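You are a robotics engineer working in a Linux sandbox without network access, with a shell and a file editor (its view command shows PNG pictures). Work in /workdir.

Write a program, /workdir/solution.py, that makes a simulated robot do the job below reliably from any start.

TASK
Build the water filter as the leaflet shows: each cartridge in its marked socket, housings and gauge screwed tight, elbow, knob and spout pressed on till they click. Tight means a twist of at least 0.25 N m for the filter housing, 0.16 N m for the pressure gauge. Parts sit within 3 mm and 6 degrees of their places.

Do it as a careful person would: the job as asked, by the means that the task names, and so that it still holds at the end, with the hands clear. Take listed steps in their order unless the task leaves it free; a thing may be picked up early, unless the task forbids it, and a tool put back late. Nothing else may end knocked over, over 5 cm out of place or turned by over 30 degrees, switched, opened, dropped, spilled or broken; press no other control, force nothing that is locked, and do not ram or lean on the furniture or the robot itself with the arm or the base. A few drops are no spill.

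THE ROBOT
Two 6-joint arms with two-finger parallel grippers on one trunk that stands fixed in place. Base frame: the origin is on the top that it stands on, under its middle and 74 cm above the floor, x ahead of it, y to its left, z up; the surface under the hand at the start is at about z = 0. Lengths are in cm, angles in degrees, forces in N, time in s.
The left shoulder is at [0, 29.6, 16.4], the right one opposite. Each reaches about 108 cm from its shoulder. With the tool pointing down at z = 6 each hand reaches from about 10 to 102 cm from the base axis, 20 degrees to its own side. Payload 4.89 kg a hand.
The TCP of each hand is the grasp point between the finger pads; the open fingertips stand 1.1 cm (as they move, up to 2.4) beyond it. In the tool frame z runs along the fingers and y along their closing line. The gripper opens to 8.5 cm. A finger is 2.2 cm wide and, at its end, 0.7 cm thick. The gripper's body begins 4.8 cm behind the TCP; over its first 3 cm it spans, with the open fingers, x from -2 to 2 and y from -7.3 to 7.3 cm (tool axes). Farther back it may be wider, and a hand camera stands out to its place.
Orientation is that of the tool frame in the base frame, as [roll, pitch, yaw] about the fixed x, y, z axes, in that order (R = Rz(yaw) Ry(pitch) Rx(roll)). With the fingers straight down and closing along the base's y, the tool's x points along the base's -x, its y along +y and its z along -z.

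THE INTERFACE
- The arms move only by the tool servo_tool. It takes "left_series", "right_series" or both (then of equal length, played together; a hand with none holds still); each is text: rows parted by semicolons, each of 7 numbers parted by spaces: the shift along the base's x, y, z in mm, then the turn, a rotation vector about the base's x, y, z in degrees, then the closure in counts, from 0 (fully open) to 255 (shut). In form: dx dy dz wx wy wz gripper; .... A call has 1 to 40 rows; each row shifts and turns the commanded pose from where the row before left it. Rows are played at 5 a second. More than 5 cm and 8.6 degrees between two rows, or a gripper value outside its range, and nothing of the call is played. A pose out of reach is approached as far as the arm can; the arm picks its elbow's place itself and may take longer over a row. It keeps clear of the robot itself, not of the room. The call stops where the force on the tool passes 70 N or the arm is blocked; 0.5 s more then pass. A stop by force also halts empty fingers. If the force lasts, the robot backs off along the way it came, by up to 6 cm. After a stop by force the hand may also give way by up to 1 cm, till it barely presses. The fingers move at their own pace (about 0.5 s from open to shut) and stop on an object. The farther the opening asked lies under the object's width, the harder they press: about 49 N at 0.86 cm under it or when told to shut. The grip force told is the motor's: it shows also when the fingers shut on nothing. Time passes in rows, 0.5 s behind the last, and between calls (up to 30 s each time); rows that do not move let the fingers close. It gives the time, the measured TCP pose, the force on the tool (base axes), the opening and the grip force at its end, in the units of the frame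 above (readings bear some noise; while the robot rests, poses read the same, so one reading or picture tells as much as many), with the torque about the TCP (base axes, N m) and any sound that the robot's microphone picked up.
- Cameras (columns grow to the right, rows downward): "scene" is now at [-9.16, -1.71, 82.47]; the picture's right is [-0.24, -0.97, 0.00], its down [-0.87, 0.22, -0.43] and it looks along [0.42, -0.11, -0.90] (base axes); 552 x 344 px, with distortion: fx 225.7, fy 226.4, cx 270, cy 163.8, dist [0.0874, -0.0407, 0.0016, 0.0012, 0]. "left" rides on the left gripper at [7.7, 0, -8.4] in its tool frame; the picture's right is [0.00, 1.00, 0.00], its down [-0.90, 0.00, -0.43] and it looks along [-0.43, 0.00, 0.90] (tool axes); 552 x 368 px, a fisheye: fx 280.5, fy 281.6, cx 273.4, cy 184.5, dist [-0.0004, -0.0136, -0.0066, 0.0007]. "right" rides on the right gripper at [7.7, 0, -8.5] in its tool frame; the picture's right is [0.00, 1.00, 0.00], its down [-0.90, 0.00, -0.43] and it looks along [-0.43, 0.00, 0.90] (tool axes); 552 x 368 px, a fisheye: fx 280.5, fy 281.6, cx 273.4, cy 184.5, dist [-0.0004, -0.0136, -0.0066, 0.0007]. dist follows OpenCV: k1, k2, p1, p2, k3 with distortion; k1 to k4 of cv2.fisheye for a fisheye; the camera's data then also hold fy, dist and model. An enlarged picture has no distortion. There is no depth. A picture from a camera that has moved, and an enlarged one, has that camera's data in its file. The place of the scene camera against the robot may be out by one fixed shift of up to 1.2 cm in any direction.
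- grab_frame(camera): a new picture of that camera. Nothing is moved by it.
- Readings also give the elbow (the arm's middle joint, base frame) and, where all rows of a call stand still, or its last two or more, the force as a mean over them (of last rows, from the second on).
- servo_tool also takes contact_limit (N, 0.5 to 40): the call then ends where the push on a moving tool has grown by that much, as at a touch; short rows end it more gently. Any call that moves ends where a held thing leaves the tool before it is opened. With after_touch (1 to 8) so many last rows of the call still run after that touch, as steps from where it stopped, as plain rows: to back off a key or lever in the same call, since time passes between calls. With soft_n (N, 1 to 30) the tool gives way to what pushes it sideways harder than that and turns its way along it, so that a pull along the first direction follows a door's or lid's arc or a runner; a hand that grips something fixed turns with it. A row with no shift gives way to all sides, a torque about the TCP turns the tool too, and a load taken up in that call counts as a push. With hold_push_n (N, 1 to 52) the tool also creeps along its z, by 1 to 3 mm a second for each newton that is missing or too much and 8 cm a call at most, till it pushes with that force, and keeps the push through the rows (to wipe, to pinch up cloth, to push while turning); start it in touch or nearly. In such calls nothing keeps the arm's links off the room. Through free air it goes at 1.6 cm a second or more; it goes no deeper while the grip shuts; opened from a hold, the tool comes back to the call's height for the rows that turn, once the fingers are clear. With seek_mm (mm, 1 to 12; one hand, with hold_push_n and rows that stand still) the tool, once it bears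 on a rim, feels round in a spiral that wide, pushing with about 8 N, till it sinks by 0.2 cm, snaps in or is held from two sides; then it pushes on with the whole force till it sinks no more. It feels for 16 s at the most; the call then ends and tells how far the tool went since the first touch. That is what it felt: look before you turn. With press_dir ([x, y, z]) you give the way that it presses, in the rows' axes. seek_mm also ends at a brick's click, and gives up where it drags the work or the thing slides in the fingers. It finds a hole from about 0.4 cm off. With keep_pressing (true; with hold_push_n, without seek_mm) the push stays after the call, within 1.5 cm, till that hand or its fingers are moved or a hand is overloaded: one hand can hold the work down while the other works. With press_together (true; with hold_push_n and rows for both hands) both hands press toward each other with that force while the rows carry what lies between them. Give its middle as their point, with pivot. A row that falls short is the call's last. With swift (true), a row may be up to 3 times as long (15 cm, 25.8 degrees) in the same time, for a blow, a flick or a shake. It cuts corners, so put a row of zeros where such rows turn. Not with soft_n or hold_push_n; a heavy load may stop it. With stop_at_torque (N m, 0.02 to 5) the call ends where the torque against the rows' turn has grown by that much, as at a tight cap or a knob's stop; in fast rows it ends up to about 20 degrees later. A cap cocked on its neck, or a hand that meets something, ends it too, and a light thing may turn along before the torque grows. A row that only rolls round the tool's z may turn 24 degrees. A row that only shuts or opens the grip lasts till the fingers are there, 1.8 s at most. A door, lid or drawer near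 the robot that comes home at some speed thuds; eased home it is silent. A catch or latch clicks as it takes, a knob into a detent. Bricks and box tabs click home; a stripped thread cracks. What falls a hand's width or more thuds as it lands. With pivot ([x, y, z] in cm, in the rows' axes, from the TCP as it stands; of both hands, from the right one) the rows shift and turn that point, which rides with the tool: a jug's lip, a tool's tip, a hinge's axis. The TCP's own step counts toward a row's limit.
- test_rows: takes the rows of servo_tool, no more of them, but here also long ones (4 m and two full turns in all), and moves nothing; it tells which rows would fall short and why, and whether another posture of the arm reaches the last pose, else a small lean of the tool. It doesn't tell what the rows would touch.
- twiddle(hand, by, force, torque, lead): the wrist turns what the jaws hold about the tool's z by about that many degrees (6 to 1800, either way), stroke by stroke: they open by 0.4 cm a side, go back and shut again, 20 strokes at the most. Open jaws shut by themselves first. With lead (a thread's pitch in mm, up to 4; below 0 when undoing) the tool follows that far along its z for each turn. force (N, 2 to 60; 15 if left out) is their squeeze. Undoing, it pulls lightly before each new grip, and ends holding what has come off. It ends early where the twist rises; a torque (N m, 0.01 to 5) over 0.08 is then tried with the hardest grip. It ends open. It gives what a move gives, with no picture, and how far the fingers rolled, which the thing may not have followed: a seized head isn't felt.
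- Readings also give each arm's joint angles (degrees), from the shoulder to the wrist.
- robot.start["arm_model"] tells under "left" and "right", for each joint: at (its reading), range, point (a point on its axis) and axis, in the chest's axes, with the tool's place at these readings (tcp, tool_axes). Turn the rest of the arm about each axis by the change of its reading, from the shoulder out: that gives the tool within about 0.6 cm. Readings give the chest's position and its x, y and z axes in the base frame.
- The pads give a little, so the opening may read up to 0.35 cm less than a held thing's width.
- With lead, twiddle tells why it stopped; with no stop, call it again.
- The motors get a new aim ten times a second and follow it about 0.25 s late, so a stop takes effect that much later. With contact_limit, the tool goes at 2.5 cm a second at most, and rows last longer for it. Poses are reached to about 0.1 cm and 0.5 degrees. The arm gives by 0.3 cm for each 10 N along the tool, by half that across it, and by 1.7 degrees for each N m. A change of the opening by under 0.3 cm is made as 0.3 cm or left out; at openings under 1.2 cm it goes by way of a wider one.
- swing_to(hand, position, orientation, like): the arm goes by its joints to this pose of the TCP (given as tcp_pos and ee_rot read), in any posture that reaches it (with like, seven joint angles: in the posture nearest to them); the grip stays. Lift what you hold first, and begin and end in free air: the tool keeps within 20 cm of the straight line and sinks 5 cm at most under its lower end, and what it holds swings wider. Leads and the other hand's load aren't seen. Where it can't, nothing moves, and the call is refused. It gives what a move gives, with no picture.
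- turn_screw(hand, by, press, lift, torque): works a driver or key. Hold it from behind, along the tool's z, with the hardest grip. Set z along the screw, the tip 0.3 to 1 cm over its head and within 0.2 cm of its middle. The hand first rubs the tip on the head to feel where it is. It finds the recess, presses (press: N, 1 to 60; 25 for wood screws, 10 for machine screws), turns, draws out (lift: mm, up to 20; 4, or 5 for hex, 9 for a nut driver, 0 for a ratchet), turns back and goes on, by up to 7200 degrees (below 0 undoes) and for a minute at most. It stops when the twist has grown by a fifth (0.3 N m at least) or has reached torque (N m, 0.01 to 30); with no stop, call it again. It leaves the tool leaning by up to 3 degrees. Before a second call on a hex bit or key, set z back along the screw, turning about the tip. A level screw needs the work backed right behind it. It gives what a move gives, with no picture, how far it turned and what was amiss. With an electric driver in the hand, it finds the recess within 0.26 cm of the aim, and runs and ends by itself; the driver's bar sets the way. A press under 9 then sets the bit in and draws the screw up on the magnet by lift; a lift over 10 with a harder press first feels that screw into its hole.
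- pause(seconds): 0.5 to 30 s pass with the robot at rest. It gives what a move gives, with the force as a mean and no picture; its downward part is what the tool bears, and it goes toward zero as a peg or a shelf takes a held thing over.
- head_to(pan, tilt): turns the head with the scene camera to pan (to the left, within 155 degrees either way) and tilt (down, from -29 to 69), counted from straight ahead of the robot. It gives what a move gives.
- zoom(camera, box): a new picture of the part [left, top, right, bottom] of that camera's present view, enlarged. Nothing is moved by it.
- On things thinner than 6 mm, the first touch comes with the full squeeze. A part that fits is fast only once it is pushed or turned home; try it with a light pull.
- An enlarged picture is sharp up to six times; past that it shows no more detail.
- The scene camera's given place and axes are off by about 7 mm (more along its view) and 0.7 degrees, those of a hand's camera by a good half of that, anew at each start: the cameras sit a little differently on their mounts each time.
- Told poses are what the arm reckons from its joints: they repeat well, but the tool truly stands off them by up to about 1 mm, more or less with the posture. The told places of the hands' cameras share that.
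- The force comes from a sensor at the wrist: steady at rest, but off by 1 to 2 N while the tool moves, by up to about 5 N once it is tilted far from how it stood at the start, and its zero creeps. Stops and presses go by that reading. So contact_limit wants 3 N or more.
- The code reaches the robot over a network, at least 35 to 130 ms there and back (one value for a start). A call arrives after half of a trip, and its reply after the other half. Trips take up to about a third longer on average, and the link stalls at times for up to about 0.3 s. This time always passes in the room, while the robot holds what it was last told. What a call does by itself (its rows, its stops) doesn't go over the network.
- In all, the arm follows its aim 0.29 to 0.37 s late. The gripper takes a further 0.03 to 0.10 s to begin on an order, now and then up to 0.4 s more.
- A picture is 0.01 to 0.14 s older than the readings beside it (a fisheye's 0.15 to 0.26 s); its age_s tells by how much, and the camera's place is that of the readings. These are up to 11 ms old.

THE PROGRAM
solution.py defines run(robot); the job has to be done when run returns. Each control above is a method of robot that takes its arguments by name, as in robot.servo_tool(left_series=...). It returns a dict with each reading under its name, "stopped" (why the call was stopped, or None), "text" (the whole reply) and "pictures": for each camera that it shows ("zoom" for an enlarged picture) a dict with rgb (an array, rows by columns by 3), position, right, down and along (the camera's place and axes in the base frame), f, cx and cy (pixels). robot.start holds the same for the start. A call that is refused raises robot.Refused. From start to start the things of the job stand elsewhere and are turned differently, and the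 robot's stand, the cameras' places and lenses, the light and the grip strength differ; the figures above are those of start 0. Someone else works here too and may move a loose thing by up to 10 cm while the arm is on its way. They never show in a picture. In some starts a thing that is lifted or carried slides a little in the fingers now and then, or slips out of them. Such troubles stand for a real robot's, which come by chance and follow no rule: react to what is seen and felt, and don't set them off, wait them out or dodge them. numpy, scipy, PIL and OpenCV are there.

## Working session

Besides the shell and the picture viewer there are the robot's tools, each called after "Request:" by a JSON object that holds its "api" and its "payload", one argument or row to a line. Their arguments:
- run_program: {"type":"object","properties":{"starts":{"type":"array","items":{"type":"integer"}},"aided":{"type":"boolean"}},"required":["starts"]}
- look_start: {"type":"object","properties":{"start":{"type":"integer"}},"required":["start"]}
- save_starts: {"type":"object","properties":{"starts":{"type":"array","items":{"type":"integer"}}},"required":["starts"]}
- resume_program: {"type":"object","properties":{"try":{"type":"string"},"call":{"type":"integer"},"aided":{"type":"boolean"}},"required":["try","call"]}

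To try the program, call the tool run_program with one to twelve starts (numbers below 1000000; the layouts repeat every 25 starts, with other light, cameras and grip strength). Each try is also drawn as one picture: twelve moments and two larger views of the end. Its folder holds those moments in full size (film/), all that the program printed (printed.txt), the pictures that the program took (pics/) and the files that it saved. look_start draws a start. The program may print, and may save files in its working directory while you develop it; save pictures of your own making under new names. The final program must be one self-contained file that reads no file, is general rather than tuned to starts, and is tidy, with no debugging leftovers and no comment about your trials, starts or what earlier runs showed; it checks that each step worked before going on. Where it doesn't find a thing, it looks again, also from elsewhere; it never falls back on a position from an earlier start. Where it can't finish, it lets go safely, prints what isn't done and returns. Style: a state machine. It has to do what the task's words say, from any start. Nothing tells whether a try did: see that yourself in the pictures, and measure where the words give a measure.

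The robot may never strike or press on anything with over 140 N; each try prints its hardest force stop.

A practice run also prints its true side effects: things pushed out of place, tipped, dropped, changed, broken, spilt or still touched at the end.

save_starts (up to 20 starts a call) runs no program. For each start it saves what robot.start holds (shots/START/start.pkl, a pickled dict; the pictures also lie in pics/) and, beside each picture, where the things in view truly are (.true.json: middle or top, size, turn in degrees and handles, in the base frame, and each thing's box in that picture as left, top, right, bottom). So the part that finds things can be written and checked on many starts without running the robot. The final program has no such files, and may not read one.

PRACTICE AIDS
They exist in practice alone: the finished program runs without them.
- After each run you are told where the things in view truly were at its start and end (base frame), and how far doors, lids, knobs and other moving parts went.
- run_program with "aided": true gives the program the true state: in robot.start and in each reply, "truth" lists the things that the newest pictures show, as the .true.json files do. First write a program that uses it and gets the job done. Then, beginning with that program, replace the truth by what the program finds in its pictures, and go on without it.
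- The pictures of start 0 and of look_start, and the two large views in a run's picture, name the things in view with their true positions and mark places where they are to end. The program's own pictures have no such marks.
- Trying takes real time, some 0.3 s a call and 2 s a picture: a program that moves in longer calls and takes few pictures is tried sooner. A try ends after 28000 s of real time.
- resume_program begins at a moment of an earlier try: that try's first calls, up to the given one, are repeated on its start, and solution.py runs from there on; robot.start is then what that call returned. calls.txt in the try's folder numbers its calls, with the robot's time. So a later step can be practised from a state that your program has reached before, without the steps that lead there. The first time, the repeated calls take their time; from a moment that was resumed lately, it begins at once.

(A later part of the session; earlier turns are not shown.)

```bash
cd /workdir; cat src/h_eyes.py
```

```text
# ----------------------------------------------------------------------------
# Looking: where the cameras go, and what is learnt from their views
# ----------------------------------------------------------------------------
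KIT = {"base": 1, "leaflet": 1, "board": 1, "rest": 1, "gasket": 3, "housing": 3, "mineral": 1, "carbon": 1,
       "sediment": 1, "gauge": 1, "knob": 1, "elbow": 1, "spout": 1, "strainer": 1}  # the most striking first
TALL = ("housing", *CARTRIDGES)
FURNITURE = ("base", "leaflet", "board", "rest")
TABLE = np.mgrid[-12:73:0.5, -82:82.5:0.5].reshape(2, -1).T
BACK = TABLE[(TABLE[:, 0] > 50) & (np.abs(TABLE[:, 1]) < 40)]
STATIONS = [(52, 62), (28, 62), (4, 62), (4, 38), (28, 38), (52, 38), (52, 13), (28, 13), (4, 13)]
LOOK_BACK = np.array([0.0, 16.0, 76.0, 34.0, 90.0, 0.0])  # joints at which a hand's camera sees its own arm's foot
UNSEEN_FLOOR = 27.0  # the hands stay this high till the leaflet is found
GLIMPSED, LIKELY, SEEN = 0.3, 0.42, 0.55  # grades of likeness


def around(point, radius):
    return TABLE[np.linalg.norm(TABLE - point[:2], axis=1) < radius]


def all_round(slant):
    return [sight_line(azimuth, slant) for azimuth in range(0, 360, 30)]


class Eyes:
    def __init__(self, rig):
        self.rig = rig
        self.cameras = {hand: HandCamera(rig, hand) for hand in HANDS}
        self.head = HeadCamera(rig, "scene")
        self.base = None
        self.mounted = []
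        self.lost = []  # where things were last known that have gone from there

    # --- taking views ---
    def station(self, point, distance, wanted, hands=HANDS, yaw=None, skip=(), others=None):
        """Takes a free hand to where it sees a point from about a wanted side. Gives its camera, or None."""
        rig, options = self.rig, []
        for hand in (hand for hand in hands if not rig.load[hand]):
            for share in (1, 0.8, 1.25, 0.65):
                found = self.cameras[hand].vantage(point, share * distance, wanted, yaw, skip, others)
                if found:
                    options.append((found[0] + 50 * abs(share - 1) + 12 * hands.index(hand), hand, found[1]))
                    if found[0] < 25:
                        break
            if options and min(option[0] for option in options) < 15:
                break
        for _, hand, joints in sorted(options, key=lambda option: option[0])[:2]:
            try:
                if others is None:
                    self.clear_sight(OTHER[hand], (rig.arms[hand].tool(joints) @ self.cameras[hand].place)[:3, 3], point)
                rig.travel(hand, joints, polite=others is not None)
                return self.cameras[hand]
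            except NoWay:
                continue
        return None

    def clear_sight(self, hand, eye, point):
        """Parks an arm that holds nothing, if it is in the line of sight."""
        rig = self.rig
        for k, joints in enumerate([] if rig.load[hand] else [rig.joints(hand), *rig.parks(hand)]):
            a, b, r = rig.arms[hand].links(joints)
            if (segment_gaps(eye, point, a, b) - r)[3:].min() > 6:
                if k:
                    rig.travel(hand, joints, polite=True)
                break

    def look(self, point, size, distance, wanted, hands=None, yaw=None, skip=()):
        """A list with one view of a point, or with none where no camera gets to see it."""
        hands = hands or (HANDS if point[1] > 0 else HANDS[::-1])
        camera = self.station(point, distance, wanted, hands, yaw, skip)
        return [camera.view(point, size)] if camera else []

    def expect(self, views, without=()):
        for view in views:
            view.expect([thing for thing in self.rig.things if thing not in without])

    # --- the first looks ---
    def check_shoulder(self, hand):
        """Finds the tall things within the sweep of an arm's shoulder, without turning that."""
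        rig, camera = self.rig, self.cameras[hand]
        foot = rig.arms[hand].root * rig.arms[hand].mirror * [1, 1, 0]
        with contextlib.suppress(NoWay):
            rig.travel(hand, LOOK_BACK + rig.joints(hand) * np.eye(6)[0], polite=True)
        self.head.face(foot)
        ahead = yaw_of(rig.tool(hand)[:3, 3] - foot)
        from_the_front = [camera.view(foot + 15 * heading(ahead + side) + 4 * EZ, 40) for side in (-65, 65)]
        for views, doubt in ((from_the_front, 1.0), ([self.head.view(foot * [0.5, 0.8, 0], 56)], 2.5)):
            def confirm(thing):
                thing.doubt = doubt
                return self.follow(thing, [views[0].closer(thing)], 1.0) > LIKELY - 0.02

            views[0].camera.learn_table(views)
            for kind in TALL:
                self.discover(kind, views, around(foot, 27), 1, 0.25, confirm)

    def overview(self, wanted=-EZ):
        """Views of all the table from high up, and of the leaflet behind it."""
        rig, views = self.rig, []
        for hand, side in (("left", 1), ("right", -1)):
            rig.travel(OTHER[hand], rig.parks(OTHER[hand])[1], polite=True)
            for x, y in STATIONS:
                views += self.look(np.array([x, side * y, 0.0]), 48, 50, wanted, (hand, OTHER[hand]))
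            views += self.look(np.array([60, side * 10, 8.0]), 80, 55, sight_line(0, 40), (hand,), yaw=180)
        for camera in self.cameras.values():
            camera.learn_table([view for view in views if view.camera is camera])
        return views

    def discover(self, kind, views, spots, count, least, confirm=None, tumbled=False):
        """Adds up to so many things of a kind that show in the views and are confirmed. Gives them with their likeness."""
        def has_room(thing):
            skin = apply(thing.T, thing.shape.skin)
            return all((other.distance(skin) < -0.3).mean() < 0.1 and (other.kind != kind or norm(other.centre - thing.centre) > 1)
                       for other in things if other is not thing)

        things, found = self.rig.things, []
        self.expect(views)
        on_base = support(self.rig.standing(), spots) == PLATE  # searched apart, as the base's own fittings look like parts
        candidates = [(score, Thing(kind, T)) for area in (spots[~on_base], spots[on_base & tumbled]) if len(area)
                      for score, T in find(kind, views, area, self.rig.standing(), count, tumbled)]
        candidates.sort(key=lambda candidate: -candidate[0])
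        for score, thing in [(score, thing) for score, thing in candidates if score > least and not mistaken(thing, views)]:
            if len(found) < count and has_room(thing):
                things.append(thing)
                if (confirm is None or confirm(thing)) and has_room(thing):
                    found.append((score, thing))
                else:
                    things.remove(thing)
        return found

    def calibrate(self, hand, base, overview):
        """Finds how a hand's camera sits on its mount, from views of the base. Gives the base's likeness in them."""
        camera = self.cameras[hand]
        away = -90 if hand == "left" else 90
        views = [view for view in overview if view.camera is camera]
        for azimuth, slant, distance, yaw in ((0, 0, 40, 0), (0, 0, 24, 180), (away, 36, 30, away + 180),
                                              (away + 120, 36, 30, away + 300), (away - 120, 36, 30, away + 60)):
            views += self.look(base.centre, 30, distance, sight_line(azimuth, slant), (hand,), yaw, [base])
        self.expect(views, [base])
        views = [view for view in views if view.share(base) > 0.4]
        tracked = [(view, *track(base.shape, base.T, [view], [1.2, 1.2, 0.8, 1, 1, 2])) for view in views]
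        tracked = [(view, T) for view, score, T in tracked if score > GLIMPSED]
        if len(tracked) < 3:
            return 0.0
        views, starts = map(list, zip(*tracked))
        base.T = fit(base.shape, base.T, views, [9, 9, 0.02, 0.05, 0.05, 9], 0.2, calibrate=True, starts=starts)
        return sharp_likeness(base.shape, base.T, views)

    # --- loose parts ---
    def follow(self, thing, views, spread=0.6):
        """Sets the pose of a thing at rest by the views, if they show it about where it was. Gives its likeness."""
        shape, others = thing.shape, self.rig.standing([thing])
        self.expect(views, [thing])
        astride = np.ptp(support(others, apply(thing.T, shape.skin)[:, :2])) > 0  # over an edge it may rest any way
        turn = np.degrees(spread / shape.reach)
        lift, tilt = (0.5, max(0.4 * turn, 6)) if astride else (0.3, 0.4 * turn)
        score, T = track(shape, thing.T, views, [spread, spread, lift, tilt, tilt, turn])
        flat = fit(shape, rested(thing.kind, T, others), views, [1, 1, 0.03, 0.5, 0.5, 9], 0.3)
        flat_score = sharp_likeness(shape, flat, views)
        T = flat if flat_score > (0.92 if astride else 0.75) * score else T
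        if mistaken(Thing(thing.kind, T), views):
            return 0.0
        if max(score, flat_score) > LIKELY:
            thing.T = T
        return max(score, flat_score)

    def examine(self, thing):
        """Close views of a thing, from more sides where the first leaves doubt, if they bear out that it is there."""
        views, wanted = [], all_round(36)
        for enough in (SEEN, LIKELY + 0.04, LIKELY):
            views += self.look(thing.centre, 2 * thing.shape.reach + 6, 24, wanted, skip=[thing])
            score = self.follow(thing, views, 0.6 + thing.doubt / 2) if views else 0.0
            if score > enough:
                thing.doubt = 0.0
                return views
            if score < enough - 0.2:
                break
            wanted = [sight for sight in all_round(36) if all(angle_between(sight, view.T[:3, 2]) > 40 for view in views)] or -EZ
        return []

    # --- things that have gone ---
    def missing(self):
        kinds = [thing.kind for thing in self.rig.things]
        return {kind: count - kinds.count(kind) for kind, count in KIT.items() if kinds.count(kind) < count}

    def forget(self, thing):
        self.lost.append(thing.centre * [1, 1, 0])
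        for things in (self.rig.things, self.mounted):
            if thing in things:
                things.remove(thing)

    def take_stock(self, views):
        """Forgets the loose things that should be in plain view but don't show."""
        for thing in self.rig.standing([self.base, *self.mounted]):
            near = showing(views, thing.centre, 0.0)
            self.expect(near, [thing])
            plain = [view for view in near if view.share(thing) > 0.8 and thing.kind != "leaflet"]
            if plain and likeness(thing.shape, thing.T[None], plain, 0.4)[0] < 0.2:
                self.forget(thing)

    def sweeps(self):
        """Ever wider looks for what has gone: the views of each, and the spots to search in them."""
        for point in self.lost:
            yield self.look(point, 40, 40, -EZ), around(point, 20)
        for point in self.lost:
            views = [view for side in (0, 120, 240) for view in self.look(point, 46, 40, sight_line(side, 36))]
            yield views, around(point, 28)
        for wanted in (-EZ, all_round(36)):
            yield self.overview(wanted), TABLE

    # --- parts in a hand ---
    def weigh_up(self, hand, views, spread):
        """Sets how the held part sits in a hand by the views. Gives its likeness."""
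        rig = self.rig
        thing, in_hand = rig.load[hand]
        self.expect(views, [thing])
        best = 0.0
        for spread, most in ((spread, 10), (2.0, 25)):  # it may have slid or swung between the fingers
            turn = min(np.degrees(spread / thing.shape.reach), most)
            score, found = track(thing.shape, in_hand, views, [spread, 0.15, spread, 2, turn, min(turn, 12)], hand)
            if score > max(best * 1.25, GLIMPSED - 0.05):
                best, rig.load[hand], thing.T = score, (thing, found), rig.tool(hand) @ found
            if best > SEEN:
                break
        if not best:
            raise Setback(f"the {thing.kind} isn't to be seen in the {hand} hand")
        return best

    # --- the base and what is on it ---
    def seating(self, part, views):
        """The likeness of a mounted part in the views, and by what shift it is out of its place."""
        self.expect(views, [part])
        score, T = track(part.shape, part.T, views, [0.08, 0.08, 0.5, 3, 3, 1])
        return score, difference(part.T, T)[0]

    def move_base(self, T):
        change = T @ inv(self.base.T)
        for thing in self.mounted:
            thing.T = change @ thing.T
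        self.base.T = T

    def anchor(self, views, spread):
        """Sets the base's pose by the views, then each view's place by the base. Gives the base's likeness."""
        base = self.base
        self.expect(views, [base])
        score, T = track(base.shape, base.T, views, [spread, spread, 0, 0, 0, 3 * spread])
        if score > GLIMPSED:
            self.move_base(T)
            for view in views:
                view.carrier = T @ inv(fit(base.shape, T, [view], [0.15, 0.15, 0.1, 0.3, 0.3, 0.3], 0.25)) @ view.carrier
        return score

    def refind_base(self):
        """Looks for the base where it was and round there, from one side after another. Tells whether it shows."""
        base = self.base
        for wanted in (-EZ, sight_line(0, 36), sight_line(120, 36), sight_line(240, 36)):
            views = self.look(base.centre, 52, 44, wanted, skip=[base, *self.mounted])
            if not views:
                continue
            self.expect(views, [base, *self.mounted])
            former, tried = base.T, []
            for T in [former, *[T for _, T in find("base", views, around(base.centre, 14), [], 1)]]:
                if angle_between(former[:3, 0], T[:3, 0]) < 60:
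                    self.move_base(T)
                    self.expect(views, [base])
                    tried.append(track(base.shape, T, views, [0.9, 0.9, 0, 0, 0, 2.7]))
            score, T = max(tried, key=lambda found: found[0])
            self.move_base(T if score > LIKELY else former)
            if score > LIKELY:
                return True
        return False
```

```bash
cd /workdir; cat src/d_motion.py
```

```text
# ----------------------------------------------------------------------------
# Moving: the controls in terms of poses, and paths that keep clear of everything
# ----------------------------------------------------------------------------
OPEN = 8.5
TRAVEL_FLOOR = 9.5  # nothing of a travelling hand or its load comes within TRAVEL_ROOM of this height
TRAVEL_ROOM = 2.0
PARKS = np.array([[swing, -5.0, 90.0, 85.0, 90.0, 0.0] for swing in (-70, -115, -162)])
STAND = Thing("stand", np.eye(4))
POLE = np.array([[0.6, 0, 11], [-9, 0, 83]]), np.array([[-12.2, 0, 76.4], [-9, 0, 84]]), np.array([1.6, 9.0])  # and the head
SELF_PAIRS = np.array([(i, j) for j, first in enumerate((5, 5, 5, 6, 9, 9, 10)) for i in range(first, 14 if j > 2 else 10)]).T
ARMS_APART = np.full((14, 14), 3.5)
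ARMS_APART[3:5, 3:] = ARMS_APART[3:, 3:5] = 7.0  # the elbows are bulkier than their capsules
ARMS_APART[9:, 9:] = 0.0
ARMS_APART[10:, 10:] = ARMS_APART[10:, :3] = -99.0  # these go by the gripper's finer model
FEET_APART = np.array([3.1, 2.2, 3.2, 3.1, 2.2, 2.2])  # from the gripper to the first links of its arm and of the other
LOAD_APART = np.array([0, 0, 0, 4, 4, 1, 1] * 2 + [1, 1, 1, 0, 0])  # from a load to its arm, the other arm and the pole
SWINGS = np.arange(-170.0, 171.0)
JOINT_WEIGHTS = np.array([1, 1, 0.8, 0.5, 0.4, 0.25])


class Setback(Exception):
    """A step didn't come out as it should."""


class NoWay(Setback):
    """An arm can't get somewhere; nothing has gone wrong yet."""


def moved(poses, shifts):
    """Each of the poses with its shift; the arguments broadcast."""
    poses = poses + np.zeros(np.shape(shifts)[:-1] + (4, 4))
    poses[..., :3, 3] += shifts
    return poses


class Rig:
    """The robot with its latest readings, what it holds and what stands round it."""

    def __init__(self, robot):
        self.robot = robot
        self.readings = dict(robot.start)
        self.arms = {hand: Arm(hand, robot.start) for hand in HANDS}
        self.aims = {hand: self.tool(hand) for hand in HANDS}  # the commanded poses, from which rows count
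        self.closure = {hand: 0 for hand in HANDS}
        self.load = {hand: None for hand in HANDS}  # the thing held and its pose in the tool frame
        self.came_by = {hand: [] for hand in HANDS}  # the corners of each arm's last path
        self.things = []
        self.floor = TRAVEL_FLOOR
        self.clicked = self.bumped = False
        self.random = np.random.default_rng(1)

    # --- readings ---
    def note(self, reply):
        self.readings.update(reply)
        self.clicked |= any(line.startswith("heard") and ("snap" in line or "click" in line) for line in reply["text"].splitlines())
        return reply

    def tool(self, hand):
        turn = Rotation.from_euler("xyz", self.readings[hand + "_ee_rot"], degrees=True)
        return pose(self.readings[hand + "_tcp_pos"], turn.as_matrix())

    def joints(self, hand):
        return np.delete(np.array(self.readings[hand + "_joint angles"], float), 2)

    def gap(self, hand):
        return self.readings[hand + "_finger_gap"]

    def holds(self, hand, grip):
        """Whether the fingers press on something as wide as the grip is meant for."""
        return abs(self.gap(hand) - grip.width) < 0.35 and self.readings[hand + "_grasp_force"] > 3

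    def force(self, hand):
        return np.array(self.readings[hand + "_force"], float)

    def torque(self, hand):
        return np.array(self.readings[hand + "_ft_torque"], float)

    # --- plain moves ---
    def hold(self, hand, thing, grip):
        """Takes note that the thing is in the hand; the fingers have centred it between them."""
        off = (inv(self.tool(hand)) @ thing.T @ grip.T)[:3, 3]
        self.load[hand] = thing, pose(off * [1, 0, 1]) @ inv(grip.T)

    def play(self, hand, poses, **options):
        """Runs through the poses; an opening among them is taken up on the way. Gives the last reply."""
        for first in range(0, len(poses), 40):
            rows, last = [], self.aims[hand]
            for T in poses[first:first + 40]:
                if np.ndim(T) == 0:
                    self.closure[hand], T = int(np.clip(round(255 * (1 - T / OPEN)), 0, 255)), last
                shift, turn = difference(last, T)
                rows.append(" ".join(f"{value:.3f}" for value in (*shift * 10, *turn)) + f" {self.closure[hand]}")
                last = T
            reply = self.note(self.robot.servo_tool(**{hand + "_series": ";".join(rows)}, **options))
            shift, turn = difference(last, self.tool(hand))
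            arrived = not reply["stopped"] and "hold_push_n" not in options and norm(shift) < 0.2 and norm(turn) < 0.8
            self.aims[hand] = shifted(last, shift / 2) if arrived else self.tool(hand)
            if self.load[hand]:
                thing, in_hand = self.load[hand]
                thing.T = self.tool(hand) @ in_hand
                if "left the tool" in (reply["stopped"] or ""):
                    self.load[hand] = None
                    raise Setback(f"the {thing.kind} slipped out of the {hand} hand")
            self.bumped |= "leant on" in reply["text"]
            if reply["stopped"] or "out of reach" in reply["text"]:
                break
        return reply

    def line(self, hand, goal, step=2.0, **options):
        """Moves straight to a pose, by so many cm a row."""
        shift, turn = difference(self.tool(hand), goal)
        count = int(max(norm(shift) / step, norm(turn) / 8)) + 1
        return self.play(hand, between(self.tool(hand), goal, count), **options)

    def stand(self, hand, count=1, **options):
        return self.play(hand, [self.aims[hand]] * count, **options)

    def jaws(self, hand, gap):
        return self.play(hand, [gap])

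    def short_of(self, hand, goal):
        return norm(difference(self.tool(hand), goal)[0])

    def settle(self, hand, goal):
        """Works off what is left of the way to a pose in free air. The arm ignores tiny steps, so it hops there."""
        for _ in range(3):
            shift, turn = difference(self.tool(hand), goal)
            if norm(shift[:2]) < 0.05 and abs(shift[2]) < 0.15 and norm(turn) < 0.7:
                return
            self.play(hand, between(self.tool(hand), shifted(goal, 0.3 * EZ), int(max(norm(shift), norm(turn) / 6)) + 1) + [goal])
        if self.short_of(hand, goal) > 0.3:
            raise Setback(f"the {hand} hand can't get to where it is to be")

    def feel(self, hand, goal, step=0.5, limit=5.0):
        """Moves straight to a pose, but stops at a touch. Tells whether there was one."""
        return bool(self.line(hand, goal, step, contact_limit=limit)["stopped"])

    def ease(self, hand, unloaded):
        """Takes the strain out of the arm, so that it doesn't spring when it lets go."""
        for _ in range(3):
            T, strain = self.aims[hand], self.force(hand) - unloaded
            if norm(strain) < 3.5:
                break
            give = 0.015 * (strain + T[:3, 2] * (strain @ T[:3, 2]))
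            self.play(hand, [turned(shifted(T, give), self.torque(hand) * 1.2)])

    # --- room to move ---
    def balls(self, gap, load):
        balls = hand_balls(round(gap, 1))
        if load:
            skin = apply(load[1], load[0].shape.skin)
            balls = np.vstack([balls, np.column_stack([skin, np.full(len(skin), 0.1)])])
        return balls

    def standing(self, skip=()):
        """The things that are in no hand."""
        held = [load[0] for load in self.load.values() if load]
        return [thing for thing in self.things if thing not in skip and thing not in held]

    def room_for(self, points, radii, skip=(), floor=0.0):
        """The least gap between sets of balls [m, n, 3] and the things or the table."""
        gaps = points[..., 2] - floor - radii
        radii = np.broadcast_to(radii, gaps.shape)
        for thing in (STAND, *self.standing(skip)):
            near = np.linalg.norm(points - thing.centre, axis=-1) - radii < thing.shape.reach + 3
            if near.any():
                gaps[near] = np.minimum(gaps[near], thing.distance(points[near]) - radii[near])
        return gaps.min(-1)

    def swing(self, hand):
        """The range of the first joint over which the shoulder's housing meets none of the things."""
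        arm, now = self.arms[hand], self.joints(hand)[0]
        gaps = np.full(len(SWINGS), 9.0)
        for thing in self.standing():
            gaps = np.minimum(gaps, arm.shoulder_gaps(SWINGS, thing))
        blocked = SWINGS[gaps < min(0.5, np.interp(now, SWINGS, gaps) - 0.1)]
        return max([-180, *blocked[blocked < now]]), min([180, *blocked[blocked > now]])

    def cramps(self, thing):
        """Whether a thing stands within the sweep of a shoulder."""
        return any(np.min(arm.shoulder_gaps(SWINGS, thing)) < 0.5 for arm in self.arms.values())

    def parks(self, hand):
        """Joints at which the arm is out of the way, from near to far."""
        parks = PARKS.copy()
        parks[:, 0] = np.maximum(parks[:, 0], self.swing(hand)[0] + 1)
        return parks

    def aside(self, hand):
        """The joints of the other arm once it has made all the way it can."""
        return self.joints(OTHER[hand]) if self.load[OTHER[hand]] else self.parks(OTHER[hand])[-1]

    def feet_margin(self, hand, Q, gap, starts, ends, radii):
        """How much farther than needed the gripper stays off the first links of both arms."""
        T, balls = self.arms[hand].tool(Q), hand_balls(round(self.gap(hand) if gap is None else gap, 1))
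        margin = point_gaps((T @ [0, 0, -8, 1])[:, None, :3], starts, ends) - radii - FEET_APART - 13
        near = margin.min(1) < 3
        points = balls[:, :3] @ T[near, :3, :3].transpose(0, 2, 1) + T[near, None, :3, 3]
        gaps = point_gaps(points[:, :, None], starts[near, None], ends[near, None]) - balls[:, 3:]
        margin[near] = gaps.min(1) - radii - FEET_APART
        return margin

    def arm_margin(self, hand, Q, other, gap=None):
        """How much farther than needed the arm's links stay off the robot, the table and the things at joints Q [m, 6]."""
        arm, (low, high) = self.arms[hand], self.swing(hand)
        a, b, r = arm.links(Q)
        c, d, _ = self.arms[OTHER[hand]].links(other)
        i, j = SELF_PAIRS
        shares = np.linspace(0, 1, 7)[:, None, None, None]
        points = (a[:, 3:9] + shares * (b - a)[:, 3:9]).transpose(1, 0, 2, 3).reshape(len(Q), -1, 3)
        margins = [
            segment_gaps(a[:, i], b[:, i], a[:, j], b[:, j]) - r[i] - r[j] - 3.7,
            segment_gaps(a[:, 3:, None], b[:, 3:, None], POLE[0], POLE[1]) - r[3:, None] - POLE[2] - 2,
            segment_gaps(a[:, :, None], b[:, :, None], c[:, None], d[:, None]) - r[:, None] - r - ARMS_APART,
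            self.feet_margin(hand, Q, gap, np.hstack([a[:, :3], c[:, :3]]), np.hstack([b[:, :3], d[:, :3]]), np.tile(r[:3], 2)),
            self.room_for(points[:, 1:], np.tile(r[3:9], 7)[1:]) - 2,
            72 - b[..., 0] - np.maximum(b[..., 2] - 52, 0),  # a wall stands ahead, with a shelf high up
            np.minimum(105 - np.abs(b[..., 1]), 60 + b[..., 0]),
        ]
        margin = np.min([margin.reshape(len(Q), -1).min(1) for margin in margins], 0)
        return np.where(arm.allows(Q) & (Q[:, 0] > low) & (Q[:, 0] < high), margin, -99.0)

    def load_room(self, hand, Q, other, load):
        """How far a load stays off the robot's links at joints Q."""
        (a, b, r), (c, d, _) = self.arms[hand].links(Q), self.arms[OTHER[hand]].links(other)
        starts, ends = (np.hstack([own[:, :7], theirs[:, :10], np.tile(pole, (len(Q), 1, 1))])
                        for own, theirs, pole in ((a, c, POLE[0]), (b, d, POLE[1])))
        T, points = self.arms[hand].tool(Q) @ load[1], load[0].shape.skin[::4]
        points = points @ T[:, :3, :3].transpose(0, 2, 1) + T[:, None, :3, 3]
        gaps = point_gaps(points[:, :, None], starts[:, None], ends[:, None]).min(1)
        return (gaps - np.concatenate([r[:7], r[:10], POLE[2]]) - LOAD_APART).min(1)

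    def room(self, hand, Q, gap=None, load="held", skip=(), floor=0.0, other=None, margin=0.0):
        """How far the hand with its load stays off everything at joints Q [m, 6]; -inf where the arm can't be.

        The other arm counts as it stands, or at the joints given. The arm's links are to keep the margin."""
        Q = np.atleast_2d(Q)
        other = np.broadcast_to(self.joints(OTHER[hand]) if other is None else other, Q.shape)
        load = self.load[hand] if isinstance(load, str) else load
        room = np.full(len(Q), -np.inf)
        good = np.flatnonzero(np.isfinite(Q + other).all(1))
        if len(good):
            good = good[self.arm_margin(hand, Q[good], other[good], gap) > np.broadcast_to(margin, len(Q))[good]]
        if len(good):
            mine = self.balls(self.gap(hand) if gap is None else gap, load)
            T = self.arms[hand].tool(Q[good])
            points = mine[:, :3] @ T[:, :3, :3].transpose(0, 2, 1) + T[:, None, :3, 3]
            room[good] = self.room_for(points, mine[:, 3], (*skip, load and load[0]), floor)
            if load:
                room[good] = np.minimum(room[good], self.load_room(hand, Q[good], other[good], load))
            their_load = self.load[OTHER[hand]]
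            theirs = self.balls(self.gap(OTHER[hand]), their_load if their_load and their_load[0] not in skip else None)
            for k, spots, their_tool in zip(good, points, self.arms[OTHER[hand]].tool(other[good])):
                if norm(spots.mean(0) - their_tool[:3, 3]) < 32:
                    gaps = cdist(spots, apply(their_tool, theirs[:, :3])) - mine[:, 3:] - theirs[:, 3]
                    room[k] = min(room[k], gaps.min())
        return room

    # --- free paths ---
    def joint_path(self, hand, goal):
        """Corners of a clear path in joint space from the present joints, or None."""
        start = self.joints(hand)
        ends = np.array([start, goal])
        pinch = min(self.arm_margin(hand, start[None], self.joints(OTHER[hand])[None])[0] - 0.3, 0)
        at_ends = self.room(hand, ends, margin=pinch)
        needed, floor = min(TRAVEL_ROOM, at_ends.clip(0.4).min() - 0.2), self.floor
        while floor > 0 and (self.room(hand, ends, floor=floor, margin=pinch) < np.minimum(needed, at_ends)).any():
            floor -= 1.0

        def free(a, b):
            """The share of the way from a to b that is clear."""
            shares = np.linspace(0, 1, int(np.abs((b - a) * JOINT_WEIGHTS).max() / 1.5) + 2)[1:]
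            Q = a + shares[:, None] * (b - a)
            gone = np.abs(Q - start).max(1)
            bad = (self.room(hand, Q, floor=max(floor, 0), margin=pinch * (gone < 25)) < needed) & (gone > 2.5)
            return 1.0 if not bad.any() else max(0.0, shares[bad.argmax()] - 2 * shares[0])

        def branch(tree, k):
            return [] if k is None else branch(tree, tree[k][1]) + [tree[k][0]]

        def grow(tree, toward, most):
            k = int(np.argmin([norm((q - toward) * JOINT_WEIGHTS) for q, _ in tree]))
            q = tree[k][0]
            toward = q + (toward - q) * min(1.0, most / (np.abs(toward - q).max() + 1e-9))
            share = free(q, toward)
            if share > 0.1:
                tree.append((q + share * (toward - q), k))
            return share

        if free(start, goal) == 1:
            return [start, goal]
        trees = [(start, None)], [(goal, None)]
        for corner in self.came_by[hand][-2::-1]:
            grow(trees[0], corner, 999)
        for attempt in range(200):
            mine, theirs = trees[::1 if attempt % 2 else -1]
            share = self.random.random()
            aim = start + share * (goal - start) + self.random.normal(size=6) * (12 + attempt / 5) - [0, 12, 15, 27, 0, 0]
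            if grow(mine, aim, 40) > 0.1 and grow(theirs, mine[-1][0], 999) == 1:
                path = branch(trees[0], len(trees[0]) - 1) + branch(trees[1], len(trees[1]) - 1)[::-1][1:]
                short = [path[0]]
                while len(path) > 1:
                    path = path[next(k for k in range(len(path) - 1, 0, -1) if k == 1 or free(path[0], path[k]) == 1):]
                    short.append(path[0])
                return short
        return None

    def path_poses(self, hand, corners):
        """Rows along a joint path, gentle at each corner and slower with a load."""
        poses, pace = [], 2.4 if self.load[hand] else 4.2
        for a, b in zip(corners, corners[1:]):
            T = self.arms[hand].tool(np.linspace(a, b, 61))
            steps = [max(norm(shift) / pace, norm(turn) / 7.5) for shift, turn in map(difference, T, T[1:])]
            length = np.concatenate([[0], np.cumsum(np.maximum(steps, np.abs(b - a).max() / 600))])
            count = int(length[-1]) + 1
            marks = np.append(np.linspace(0, length[-1], 2 * count + 1)[1::2], length[-1])
            poses += list(self.arms[hand].tool(a + np.interp(marks, length, np.linspace(0, 1, 61))[:, None] * (b - a)))
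        return poses

    def make_way(self, hand, Q, farther=0, berth=0.0, stay=False):
        """Parks the other arm as far out as it takes for this one to stand at all the joints Q, or if within a berth.

        If the other arm is hemmed in, this one lets it out, unless it has to stay."""
        other, Q = OTHER[hand], np.atleast_2d(Q)
        Q = Q[np.isfinite(Q).all(1)]
        if self.load[other] or not len(Q):
            return

        def ease_with(joints):
            joints = np.broadcast_to(joints, Q.shape)
            return np.minimum([self.arm_margin(hand, Q, joints), self.room(hand, Q, other=joints, margin=-99)], TRAVEL_ROOM)

        parks, now = self.parks(other), self.joints(other)
        (a, b, r), (c, d, _) = self.arms[hand].links(Q), self.arms[other].links(now)
        near = (segment_gaps(a[:, :, None], b[:, :, None], c[3:], d[3:]) - r[:, None] - r[3:]).min() < berth
        wanted = ease_with(parks[-1]) - 0.01
        if farther or (berth and near and np.abs(now - parks).max(1).min() > 1) or (ease_with(now) < wanted).any():
            park = next(park for park in parks[farther:] if (ease_with(park) >= wanted).all())
            with contextlib.suppress(NoWay):
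                return self.travel(other, park, polite=True)
            if not stay:
                self.travel(hand, self.parks(hand)[0], polite=True)
                self.travel(other, park, polite=True)

    def travel(self, hand, goal, polite=False):
        """Takes the hand to a pose, or the arm to six joint angles, by a clear path."""
        target = goal if goal.ndim == 2 else self.arms[hand].tool(goal)
        joints = self.arms[hand].solve(target)
        if not self.room(hand, joints, other=self.aside(hand))[0] > 0:
            raise NoWay(f"the {hand} hand has no room where it is to go")
        for attempt in range(3):
            if np.abs(joints - self.joints(hand)).max() < 0.3:
                return
            if not polite:
                self.make_way(hand, joints, attempt)
            corners = self.joint_path(hand, joints) if self.room(hand, joints)[0] > 0 else None
            if corners:
                self.came_by[hand] = corners
                reply = self.play(hand, self.path_poses(hand, corners)[:-1] + [target])
                if reply["stopped"]:
                    self.bumped = True
                    raise Setback(f"the {hand} hand was stopped on its way: {reply['stopped']}")
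                if self.short_of(hand, target) < 0.5:
                    return
        raise NoWay(f"the {hand} arm finds no way")

    def lane(self, hand, T, away, other):
        """Poses on a straight line out from T, up to where the hand is free to travel."""
        poses = moved(T, np.arange(0, 24, 1.0)[:, None] * away)
        Q = self.arms[hand].solve(poses)
        room = self.room(hand, Q, floor=self.floor, other=other)
        possible = np.isfinite(room) & (np.abs(Q[:, 5] - Q[0, 5]) < 90)
        count = int(np.cumprod(possible[1:]).sum()) + 1
        free = np.flatnonzero(room[:count] > TRAVEL_ROOM + 0.3)
        return poses[:free[0] + 1 if len(free) else count]

    def approach(self, hand, T, away):
        """Travels to the outer end of the lane that leads to a pose, with the other arm clear of all of it."""
        poses = self.lane(hand, T, away, self.aside(hand))
        self.make_way(hand, self.arms[hand].solve(poses), berth=8.0)
        self.travel(hand, poses[-1])

    def withdraw(self, hand, away, least=0.0):
        """Leaves by a straight line, till the hand is free to travel."""
        start = shifted(self.tool(hand), least * away)
        self.make_way(hand, self.arms[hand].solve(self.lane(hand, start, away, self.aside(hand))), stay=True)
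        self.line(hand, self.lane(hand, start, away, None)[-1], 1.5)
```

```bash
cd /workdir; cat src/f_match.py; cat dev/w.py
```

```text
# ----------------------------------------------------------------------------
# Finding: shapes are matched to the edges and colours of views, then fitted to the edges
# ----------------------------------------------------------------------------
# Poses are in the base frame or, where a holder is named, in that hand's tool frame.
def to_camera(view, holder):
    return inv(view.T) @ view.tools[holder] if holder else inv(view.T)


def mean_of(values, counted):
    return (values * counted).sum(1) / (counted.sum(1) + 1e-6)


def likeness(shape, poses, views, tolerance, holder=None, whole=False, stride=1, lenient=False):
    """How well the shape, at each of the poses, explains the views: 0 to 1. With whole, glimpses count for little."""
    total, weight = np.zeros((2, len(poses)))
    spreads = LENIENT_SPREADS if holder or lenient else SPREADS
    for view in views:
        C = to_camera(view, holder)
        centres = apply(C, poses[:, :3, :3] @ shape.centre + poses[:, :3, 3])
        size = np.array(view.rgb.shape[1::-1]) / 2
        reach = 0.5 * shape.reach * view.f / np.maximum(centres[:, 2:], 1)
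        inside = np.flatnonzero((np.abs(view.pixels(centres) - size) < size + reach).all(1) & (centres[:, 2] > 4))
        local = (C @ poses[inside]).astype(np.float32)
        directions = (-(centres[inside, None].astype(np.float32) @ local[:, :3, :3])[:, 0] @ DIRECTIONS.T).argmax(1)
        for direction in np.unique(directions):
            chosen = directions == direction
            R, shift = local[chosen, :3, :3].transpose(0, 2, 1), local[chosen, None, :3, 3]
            points, tangents, spots, materials = (part[::stride] for part in shape.probes(direction))
            points, tangents = points @ R + shift, tangents @ R
            row, column, seen = view.shows(points)
            along = tangents[..., :2] * points[..., 2:] - points[..., :2] * tangents[..., 2:]
            bins = np.rint(np.arctan2(along[..., 1], along[..., 0]) * 8 / np.pi).astype(int) % 8
            off = view.edge_distance[bins, row, column] / (1.5 + tolerance * view.f / np.maximum(points[..., 2], 1))
            edges, share = mean_of(np.maximum(1 - off * off, 0), seen), seen.mean(1) ** (3 if whole else 1)
            row, column, seen = view.shows(spots @ R + shift)
            odd = (view.colours[row >> 1, column >> 1] - view.camera.table - LOOKS[materials]) / spreads[materials]
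            colours = mean_of(1 / (1 + ((odd * odd).sum(-1) / 8) ** 2), seen)
            total[inside[chosen]] += share * edges * colours
            weight[inside[chosen]] += share
    return total / (weight + min(0.2, 2 / shape.reach))


def jiggled(shape, poses, spread, count, random):
    """Each pose, and copies of it that are shifted and turned about the shape's centre at random."""
    six = random.normal(size=(len(poses), count, 6)) * spread
    six[:, 0] = 0
    R = Rotation.from_rotvec(six[..., 3:].reshape(-1, 3), degrees=True).as_matrix().reshape(-1, count, 3, 3)
    new = np.repeat(poses[:, None], count, 1)
    centres = new[..., :3, :3] @ shape.centre + new[..., :3, 3] + six[..., :3]
    new[..., :3, :3] = R @ new[..., :3, :3]
    new[..., :3, 3] = centres - new[..., :3, :3] @ shape.centre
    return new


def distinct(shape, poses, scores, apart, count):
    """The best poses that lie so far apart or face another way."""
    order = np.argsort(-scores)[:60 * count]
    marks = np.hstack([poses[order, :3, :3] @ shape.centre + poses[order, :3, 3],
                       poses[order, :3, 2] * apart, poses[order, :3, 0] * apart * (not shape.round)])
    kept, left = [], np.ones(len(order), bool)
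    while left.any() and len(kept) < count:
        kept.append(order[left.argmax()])
        left &= np.linalg.norm(marks - marks[left.argmax()], axis=1) > apart
    return poses[kept]


def search(shape, poses, views, tolerance, spread, count, holder=None, whole=False):
    """Homes in from guesses that are good to a tolerance. Gives the best poses that differ."""
    random = np.random.default_rng(0)
    poses = distinct(shape, poses, likeness(shape, poses, views, tolerance, holder, whole), 1.5 * tolerance, 8 * count)
    for level, keep in ((0.7, 6), (0.5, 4), (0.35, 3), (0.25, 2), (0.15, 1.5), (0.1, 1)):
        tries = jiggled(shape, poses, level * np.asarray(spread), 50, random)
        scores = likeness(shape, tries.reshape(-1, 4, 4), views, level * tolerance, holder, whole).reshape(len(poses), -1)
        poses = distinct(shape, tries[np.arange(len(poses)), scores.argmax(1)], scores.max(1), tolerance, int(keep * count))
    return poses


def edge_points(shape, T, view, radius, holder):
    """Outline points of the shape, and for each the plane through the eye in which the picture has its edge."""
    C = to_camera(view, holder) @ T
    points, tangents, weights = shape.edges(inv(C)[:3, 3], 160 + 24 * shape.reach)
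    seen = view.shows(apply(C, points))[2]
    points, tangents, weights, whole = points[seen], tangents[seen], weights[seen], weights.sum()
    if len(points) < 8:
        return points[:0], points[:0], weights[:0]
    u = view.pixels(apply(C, points))
    along = unit(view.pixels(apply(C, points + 0.01 * tangents)) - u)
    normal = along[:, ::-1] * [1, -1]
    reach = 2 + radius * view.f / apply(C, shape.centre)[2]
    steps = np.arange(-int(reach) - 1.5, int(reach) + 1.6, 0.5)
    profile = 0
    for aside in (-2, 0, 2):
        grid = (u[:, None] + steps[:, None] * normal[:, None] + aside * along[:, None]).astype(np.float32)
        profile += cv2.remap(view.logs(), grid, None, cv2.INTER_LINEAR, borderMode=cv2.BORDER_REPLICATE) / 3
    slope = np.linalg.norm(profile[:, 2:] - profile[:, :-2], axis=2)
    before, peak, after, steps = slope[:, :-2], slope[:, 1:-1], slope[:, 2:], steps[2:-2]
    merit = np.sqrt(peak.clip(0, 0.15)) * np.exp(-(steps / reach) ** 2) * ((peak >= before) & (peak > after) & (peak > 0.015))
    best = np.arange(len(u)), merit.argmax(1)
    offset = steps[best[1]] + 0.25 * ((before - after) / np.minimum(before - 2 * peak + after, -1e-6))[best].clip(-1, 1)
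    found = u + offset[:, None] * normal
    planes = unit(np.column_stack([normal * view.f, ((view.middle - found) * normal).sum(1)]))
    return points, planes, weights / whole * (merit[best] > 0) * (peak[best] / 0.06).clip(0, 1)


def fit(shape, T, views, slack, radius=0.3, holder=None, calibrate=False, starts=None):
    """Fits the pose to the edges in the views. The slack tells how far (cm, degrees) it may be off in each way.

    With calibrate, the error of the views' camera is fitted too; starts are each view's own first poses."""
    first, camera = T, views[0].camera
    slack = np.concatenate([slack, [0.5] * 6 if calibrate else [1e-6] * 6])
    while radius > 0.04:
        found = [edge_points(shape, own, view, radius, holder) for view, own in zip(views, starts or [T] * len(views))]
        for scale in (9.0, 9.0, 3.0, 1.0, 1.0) if starts else (2.0, 1.0, 1.0):
            centre = apply(T, shape.centre)
            away = np.concatenate([centre - apply(first, shape.centre), difference(first, T)[1],
                                   *difference(np.eye(4), camera.error if calibrate else np.eye(4))])
            stiffness, pull = np.diag(slack ** -2.0), -away / slack ** 2
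            for view, (points, planes, weights) in zip(views, found):
                C, world = to_camera(view, holder), apply(T, points)
                local = apply(C, world)
                miss, push = (local * planes).sum(1), planes @ C[:3, :3]
                mount = camera.error @ view.told
                back, lever = -planes @ mount[:3, :3].T, apply(mount, local) - camera.error[:3, 3]
                J = np.hstack([push, np.radians(np.cross(world - centre, push)), back, np.radians(np.cross(lever, back))])
                noise = 0.02 + 0.3 * local[:, 2] / view.f
                weights = 20 * weights / noise ** 2 / (1 + (miss / (scale * (noise + radius / 4))) ** 2)
                stiffness, pull = stiffness + J.T @ (J * weights[:, None]), pull - J.T @ (weights * miss)
            step = np.linalg.solve(stiffness, pull)
            T = shifted(turned(T, step[3:6], centre), step[:3])
            if calibrate:
                camera.error = shifted(turned(camera.error, step[9:]), step[6:9])
        radius, starts = radius * 0.62, None
    return pose(T[:3, 3], rot_between(first[:3, 2], T[:3, 2]) @ first[:3, :3]) if shape.round else T


def support(things, spots):
    """The height of what lies under spots [n, 2]: the table, or the flat of one of the things."""
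    height = np.zeros(len(spots))
    for thing in things:
        local = apply(inv(thing.T), np.column_stack([spots, 0 * height]))
        if thing.kind in FLATS:
            inside = (np.abs(local[:, :2]) < thing.shape.boxes[0][1][:2]).all(1)
            height[inside] = FLATS[thing.kind]
    return height


def on_origin(shape, R):
    """The pose, turned by R, in which a shape touches the table with its centre over the origin."""
    return pose(-np.append((R @ shape.centre)[:2], (shape.skin @ R[2]).min()), R)


def rested(kind, T, things):
    """The nearest pose in which a thing rests squarely on what is under it."""
    shape, R = SHAPES[kind], T[:3, :3]
    ups = [unit(R[2] * [1, 1, 0]) * norm(rest[2, :2]) + rest[2, 2] * EZ if shape.round else rest[2] for rest in RESTS[kind]]
    up = max(ups, key=lambda up: R[2] @ up)
    centre = apply(T, shape.centre)
    T = turned(T, rotvec(rot_between(R @ up, EZ)), centre)
    return shifted(T, (support(things, centre[None, :2])[0] - apply(T, shape.skin)[:, 2].min()) * EZ)


def find(kind, views, spots, things, count=1, tumbled=False):
    """The likeliest poses of a thing that rests at one of the spots, with their likeness, best first."""
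    shape = SHAPES[kind]
    tolerance = min(0.45 + 0.09 * shape.reach, 1.8)
    grid = tolerance * 1.1
    spots = np.unique(np.round(spots / grid), axis=0) * grid
    places = np.column_stack([spots, support(things, spots)])
    for thing in things:
        near = np.flatnonzero(np.linalg.norm(places - thing.centre, axis=1) < thing.shape.reach + 1)
        places = np.delete(places, near[thing.distance(places[near] + 0.2 * EZ) <= 0], 0)
    if not len(places) or not views:
        return []
    rests = []
    for R in RESTS[kind][:None if tumbled else USUAL_RESTS.get(kind, 1)]:
        steps = 1 if shape.round and abs(R[2, 2]) > 0.99 else int(4 * shape.reach / tolerance) + 4
        rests += [on_origin(shape, rot([0, 0, yaw]) @ R) for yaw in FACING.get(kind, np.arange(steps) * 360 / steps)]
    poses, rough, total = np.zeros((0, 4, 4)), np.zeros(0), len(rests) * len(places)
    for batch in np.array_split(np.array(rests), min(total // 30000 + 1, len(rests))):
        batch = moved(batch[:, None], places).reshape(-1, 4, 4)
        rough = np.append(rough, likeness(shape, batch, views, tolerance, whole=True, stride=4))
        best = np.argsort(-rough)[:2000 + total // 50]
        poses, rough = np.vstack([poses, batch])[best], rough[best]
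    turn = np.degrees(tolerance / shape.reach)
    loose = 0.0 if kind in FLATS or kind in FACING else 3.0 if tumbled else 1.0
    spread = [tolerance, tolerance, 0.5 * loose ** 0.5, 0.25 * turn * loose, 0.25 * turn * loose, turn]
    poses = search(shape, poses, views, tolerance, spread, count + 3, whole=True)
    slack = [1, 1, 0.02 + 0.3 * loose, 0.1 + 3 * loose, 0.1 + 3 * loose, 5]
    poses = np.array([fit(shape, T, showing(views, apply(T, shape.centre), shape.reach), slack, 0.15) for T in poses])
    scores = likeness(shape, poses, views, 0.06 + 0.01 * shape.reach, whole=True)
    return [(scores[k], poses[k]) for k in np.argsort(-scores)]


def showing(views, point, reach):
    """The views whose pictures take in some of what lies within reach of a point."""
    def margin(view):
        local = apply(inv(view.T), point)
        size = np.array(view.rgb.shape[1::-1]) / 2
        return (size - np.abs(view.pixels(local) - size)).min() * max(local[2], 0.5) / view.f

    return [view for view in views if margin(view) > -reach / 2] or views[:1]


def sharp_likeness(shape, T, views, holder=None, lenient=False):
    return likeness(shape, T[None], views, 0.06 + 0.01 * shape.reach, holder, lenient=lenient)[0]


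def mistaken(thing, views):
    """Whether a cartridge looks more like one of the other two."""
    return thing.kind in CARTRIDGES and thing.kind != max(CARTRIDGES, key=lambda kind: sharp_likeness(SHAPES[kind], thing.T, views))


def track(shape, T, views, spread, holder=None):
    """The likeness and the pose of a thing that is expected at T, give or take a spread (cm, degrees)."""
    def oddness(other):
        off = np.concatenate([apply(other, shape.centre) - apply(T, shape.centre), difference(T, other)[1]])
        return ((off / (spread + 0.05)) ** 2).sum()

    spread = np.asarray(spread, float)
    guesses = jiggled(shape, T[None], spread, 400, np.random.default_rng(0))[0]
    starts = [T, *search(shape, guesses, views, max(0.6 * spread[:3].max(), 0.25), 0.6 * spread, 2, holder)]
    fits = [fit(shape, T, views, spread + 0.01, 0.15, holder, starts=[start] * len(views)) for start in starts]
    best = max(fits, key=lambda T: sharp_likeness(shape, T, views, holder, True) - (0.04 if holder else 0.01) * oddness(T))
    return sharp_likeness(shape, best, views, holder), best


# ---- development wrapper: logs, state snapshots, resume ----
import pickle,time,traceback,os,sys,io
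RESUME=None
NAMES={'base':'filter base','gasket':'rubber gasket','sediment':'sediment cartridge','carbon':'carbon cartridge','mineral':'mineral cartridge','housing':'filter housing','strainer':'mesh strainer','elbow':'inlet elbow','gauge':'pressure gauge','knob':'tap knob','spout':'swan-neck spout','leaflet':'water filter leaflet','rest':'gasket rest','board':'fittings board'}
np.set_printoptions(suppress=True,precision=2,linewidth=200)
class Counted:
    def __init__(s,robot,n=0): s._r=robot; s.n=n; s.start=robot.start; s.Refused=robot.Refused; s.pics=0
    def __getattr__(s,k):
        if k.startswith('_'): raise AttributeError(k)
        f=getattr(s._r,k)
        def g(**a):
            s.n+=1; r=f(**a); s.last=r
            if k=='servo_tool': trace(s,a,r)
            return r
        return g
LOG=None
def log(*a): print(*a,file=LOG,flush=True)
def trace(s,a,r):
    h='left' if 'left_series' in a else 'right'; o={k:v for k,v in a.items() if 'series' not in k and k!='press_dir'}
    ex=[x.replace(' the force on the tool changed by as much as was asked; the commanded pose now lies on the row\'s line, as far along as',' touch')[:170] for x in r['text'].split('\n') if not x.startswith(('time:','left_','right_','chest','head pan','left joints','right joints'))]
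    log('      #%d %s n%d'%(s.n,h[0],a[h+'_series'].count(';')+1),*['%s=%s'%(k[:6],v) for k,v in o.items()],r[h+'_tcp_pos'],r[h+'_ee_rot'],'F',r[h+'_force'],'T',r[h+'_ft_torque'],'g',r[h+'_finger_gap'],r[h+'_grasp_force'],ex or '')
def err(rig,th):
    c=[t for t in rig.readings.get('truth') or [] if t['name']==NAMES[th.kind]]
    if not c: return ''
    t=min(c,key=lambda t:norm(t['centre']-th.centre)); return 'err %s'%(th.centre-t['centre'])
def spy(cls,name,show):
    f=getattr(cls,name)
    def g(s,*a,**k):
        pre=show(s,a,None,None); r=f(s,*a,**k); log('   ',name,'#%d'%s.rig.robot.n,show(s,a,r,pre)); return r
    setattr(cls,name,g)
def dd(A,B): a,b=difference(A,B); return '%s %s'%(a,b.round(1))
spy(Eyes,'follow',lambda s,a,r,p: a[0].T.copy() if p is None else '%s %.2f views %d at %s moved %s %s'%(a[0].kind,r,len(a[1]),a[0].centre,dd(p,a[0].T),err(s.rig,a[0])))
spy(Eyes,'weigh_up',lambda s,a,r,p: s.rig.load[a[0]][1].copy() if p is None else '%.2f views %d in-hand change %s foot %s %s'%(r,len(a[1]),dd(p,s.rig.load[a[0]][1]),s.rig.load[a[0]][0].T[:3,3],err(s.rig,s.rig.load[a[0]][0])))
spy(Eyes,'anchor',lambda s,a,r,p: s.base.T.copy() if p is None else '%.2f moved %s nudges %s %s'%(r,dd(p,s.base.T),[str(apply(v.carrier@inv(v.tools[v.camera.name]),s.rig.tool(a[0][0].camera.name)[:3,3]*[1,1,0]+4*EZ)-s.rig.tool(a[0][0].camera.name)[:3,3]*[1,1,0]-4*EZ) for v in a[0]],err(s.rig,s.base)))
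spy(Eyes,'calibrate',lambda s,a,r,p: 1 if p is None else '%s %.2f error %s base %s'%(a[0],r,dd(np.eye(4),s.cameras[a[0]].error),a[1].centre))
spy(Eyes,'seating',lambda s,a,r,p: 1 if p is None else '%s %.2f views %d off %s %s'%(a[0].kind,r[0],len(a[1]),r[1],err(s.rig,a[0])))
spy(Job,'lift_off',lambda s,a,r,p: 1 if p is None else 'high %.2f'%r)
spy(Eyes,'forget',lambda s,a,r,p: 1 if p is None else '%s %s %s'%(a[0].kind,a[0].centre,err(s.rig,a[0])))
spy(Planner,'pick',lambda s,a,r,p: 1 if p is None else r and '%s %s lean %.0f on %s'%(r[0],r[1].way,(25*r[1].cost)**.5,r[3]))
spy(Planner,'meeting',lambda s,a,r,p: 1 if p is None else 'lean %.0f at %s'%((25*r[0].cost)**.5,r[1][:3,3]))
spy(Job,'push',lambda s,a,r,p: 1 if p is None else '%s N foot %.2f (entered %.2f home %.2f) click %s'%(a[0],s.part.T[2,3],s.step.entered,s.step.home,s.rig.clicked))
spy(Job,'tighten',lambda s,a,r,p: 1 if p is None else str(r))
_find=find
def find(kind,*a,**k):
    t=time.process_time(); r=_find(kind,*a,**k); log('    find',kind,['%.2f %s'%(s,apply(T,SHAPES[kind].centre).round(1)) for s,T in r[:5 if KIT[kind]>1 else 3]],'%.0fs'%(time.process_time()-t)); return r
class Pick(pickle.Pickler):
    def persistent_id(s,o):
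        if isinstance(o,Counted): return 'robot'
        if isinstance(o,Shape): return ('shape',[k for k,v in SHAPES.items() if v is o][0])
        if isinstance(o,Step): return ('step',STEPS.index(o))
        if isinstance(o,type) and o.__name__ in globals() and globals()[o.__name__] is o: return ('class',o.__name__)
        if isinstance(o,View):
            if not hasattr(o,'file'):
                o.file=os.path.abspath('view_%d_%d.pkl'%(o.call,id(o)%1000))
                pickle.dump({k:(cv2.imencode('.png',v)[1] if k=='rgb' else v) for k,v in o.__dict__.items() if k not in('camera','colours','edge_distance','range')},open(o.file,'wb'))
            return ('view',os.path.basename(o.file),o.camera)
class Unpick(pickle.Unpickler):
    def persistent_load(s,p):
        if p=='robot': return s.robot
        if p[0]=='view':
            v=View.__new__(View); v.__dict__.update(pickle.load(open([d+'/'+p[1] for d in s.dirs if os.path.exists(d+'/'+p[1])][0],'rb'))); v.rgb=cv2.imdecode(v.rgb,-1); v.camera=p[2]; del v.file; return v
        return {'shape':SHAPES,'step':STEPS,'class':globals()}[p[0]][p[1]]
RECENT=[]
_vinit=View.__init__
def vinit(s,picture,camera): _vinit(s,picture,camera); s.call=camera.rig.robot.n; s.truth=camera.rig.readings.get('truth'); RECENT.append(s)
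View.__init__=vinit
def snapshot(job,name):
    keep=job.rig.readings; job.rig.readings={k:v for k,v in keep.items() if k!='pictures'}; job.recent=list(RECENT); RECENT.clear()
    lenses={c:c.lens for c in (*job.eyes.cameras.values(),job.eyes.head)}
    for c,l in lenses.items(): c.lens=dict(l,rgb=np.zeros(l['rgb'].shape[:2]+(0,)))
    Pick(open('state_%d_%s.pkl'%(job.rig.robot.n,name),'wb')).dump(job); job.rig.readings=keep
def restore(folder,call,name,robot):
    import glob
    d=(glob.glob('/workdir/runs/%s'%folder) or glob.glob('/workdir/runs/%s*'%folder))[0]; u=Unpick(open(glob.glob('%s/state_%d_%s.pkl'%(d,call,name))[0],'rb')); u.robot=robot; u.dirs=[d]; return u.load()
STATES=[k for k in 'check_shoulders survey next_step locate pick pass_over set_aside carry aim insert strip_down press screw inspect tick_off recover search finish give_up make_room refind_base take_stock'.split() if hasattr(Job,k)]
def logged(name):
    f=getattr(Job,name)
    def g(s):
        snapshot(s,name); log('%s #%d t%.0f cpu%.0f %s'%(name.upper(),s.rig.robot.n,s.rig.readings['time'],time.process_time(),s.steps[0].kind if s.steps else ''))
        try: return f(s)
        except BaseException as e:
            log('  !!',repr(e),[(x.name,x.lineno) for x in traceback.extract_tb(e.__traceback__) if x.name!='g']); print('  in',name,'#%d'%s.rig.robot.n)
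            try: snapshot(s,'failed')
            except Exception: pass
            raise
    g.__name__=name; setattr(Job,name,g)
for k in STATES: logged(k)
def run(robot):
    global LOG
    LOG=open('log.txt','w')
    if RESUME:
        job=restore(*RESUME[:3],Counted(robot,RESUME[1])); first=getattr(job,RESUME[2]); job.check_shoulders=first; Job.__getstate__=lambda s:{k:v for k,v in s.__dict__.items() if k!='check_shoulders'}
    else: job=Job(Counted(robot))
    for o,k,v in ((job,'fast',False),(job.eyes,'lost',[]),(job,'shifted',[]),(job.planner,'tried',collections.Counter()),(job.rig,'came_by',{h:[] for h in HANDS}),(job.rig,'bumped',False),*[(t,'doubt',0.0) for t in job.rig.things]): o.__dict__.setdefault(k,v)
    job.rig.__dict__.setdefault('clicked',False); job.rig.__dict__.setdefault('aims',{h:job.rig.tool(h) for h in HANDS})
    if job.eyes.base:
        for th in job.rig.things: u,_,vt=np.linalg.svd(th.T[:3,:3]); th.T=pose(th.T[:3,3],u@vt)
    if 'before' in globals(): before(job)
    job.run(); import resource; print('end #%d t%.0f cpu%.0f left %d mem %d'%(job.rig.robot.n,job.rig.readings['time'],time.process_time(),len(job.steps),resource.getrusage(0).ru_maxrss/1e3))
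```

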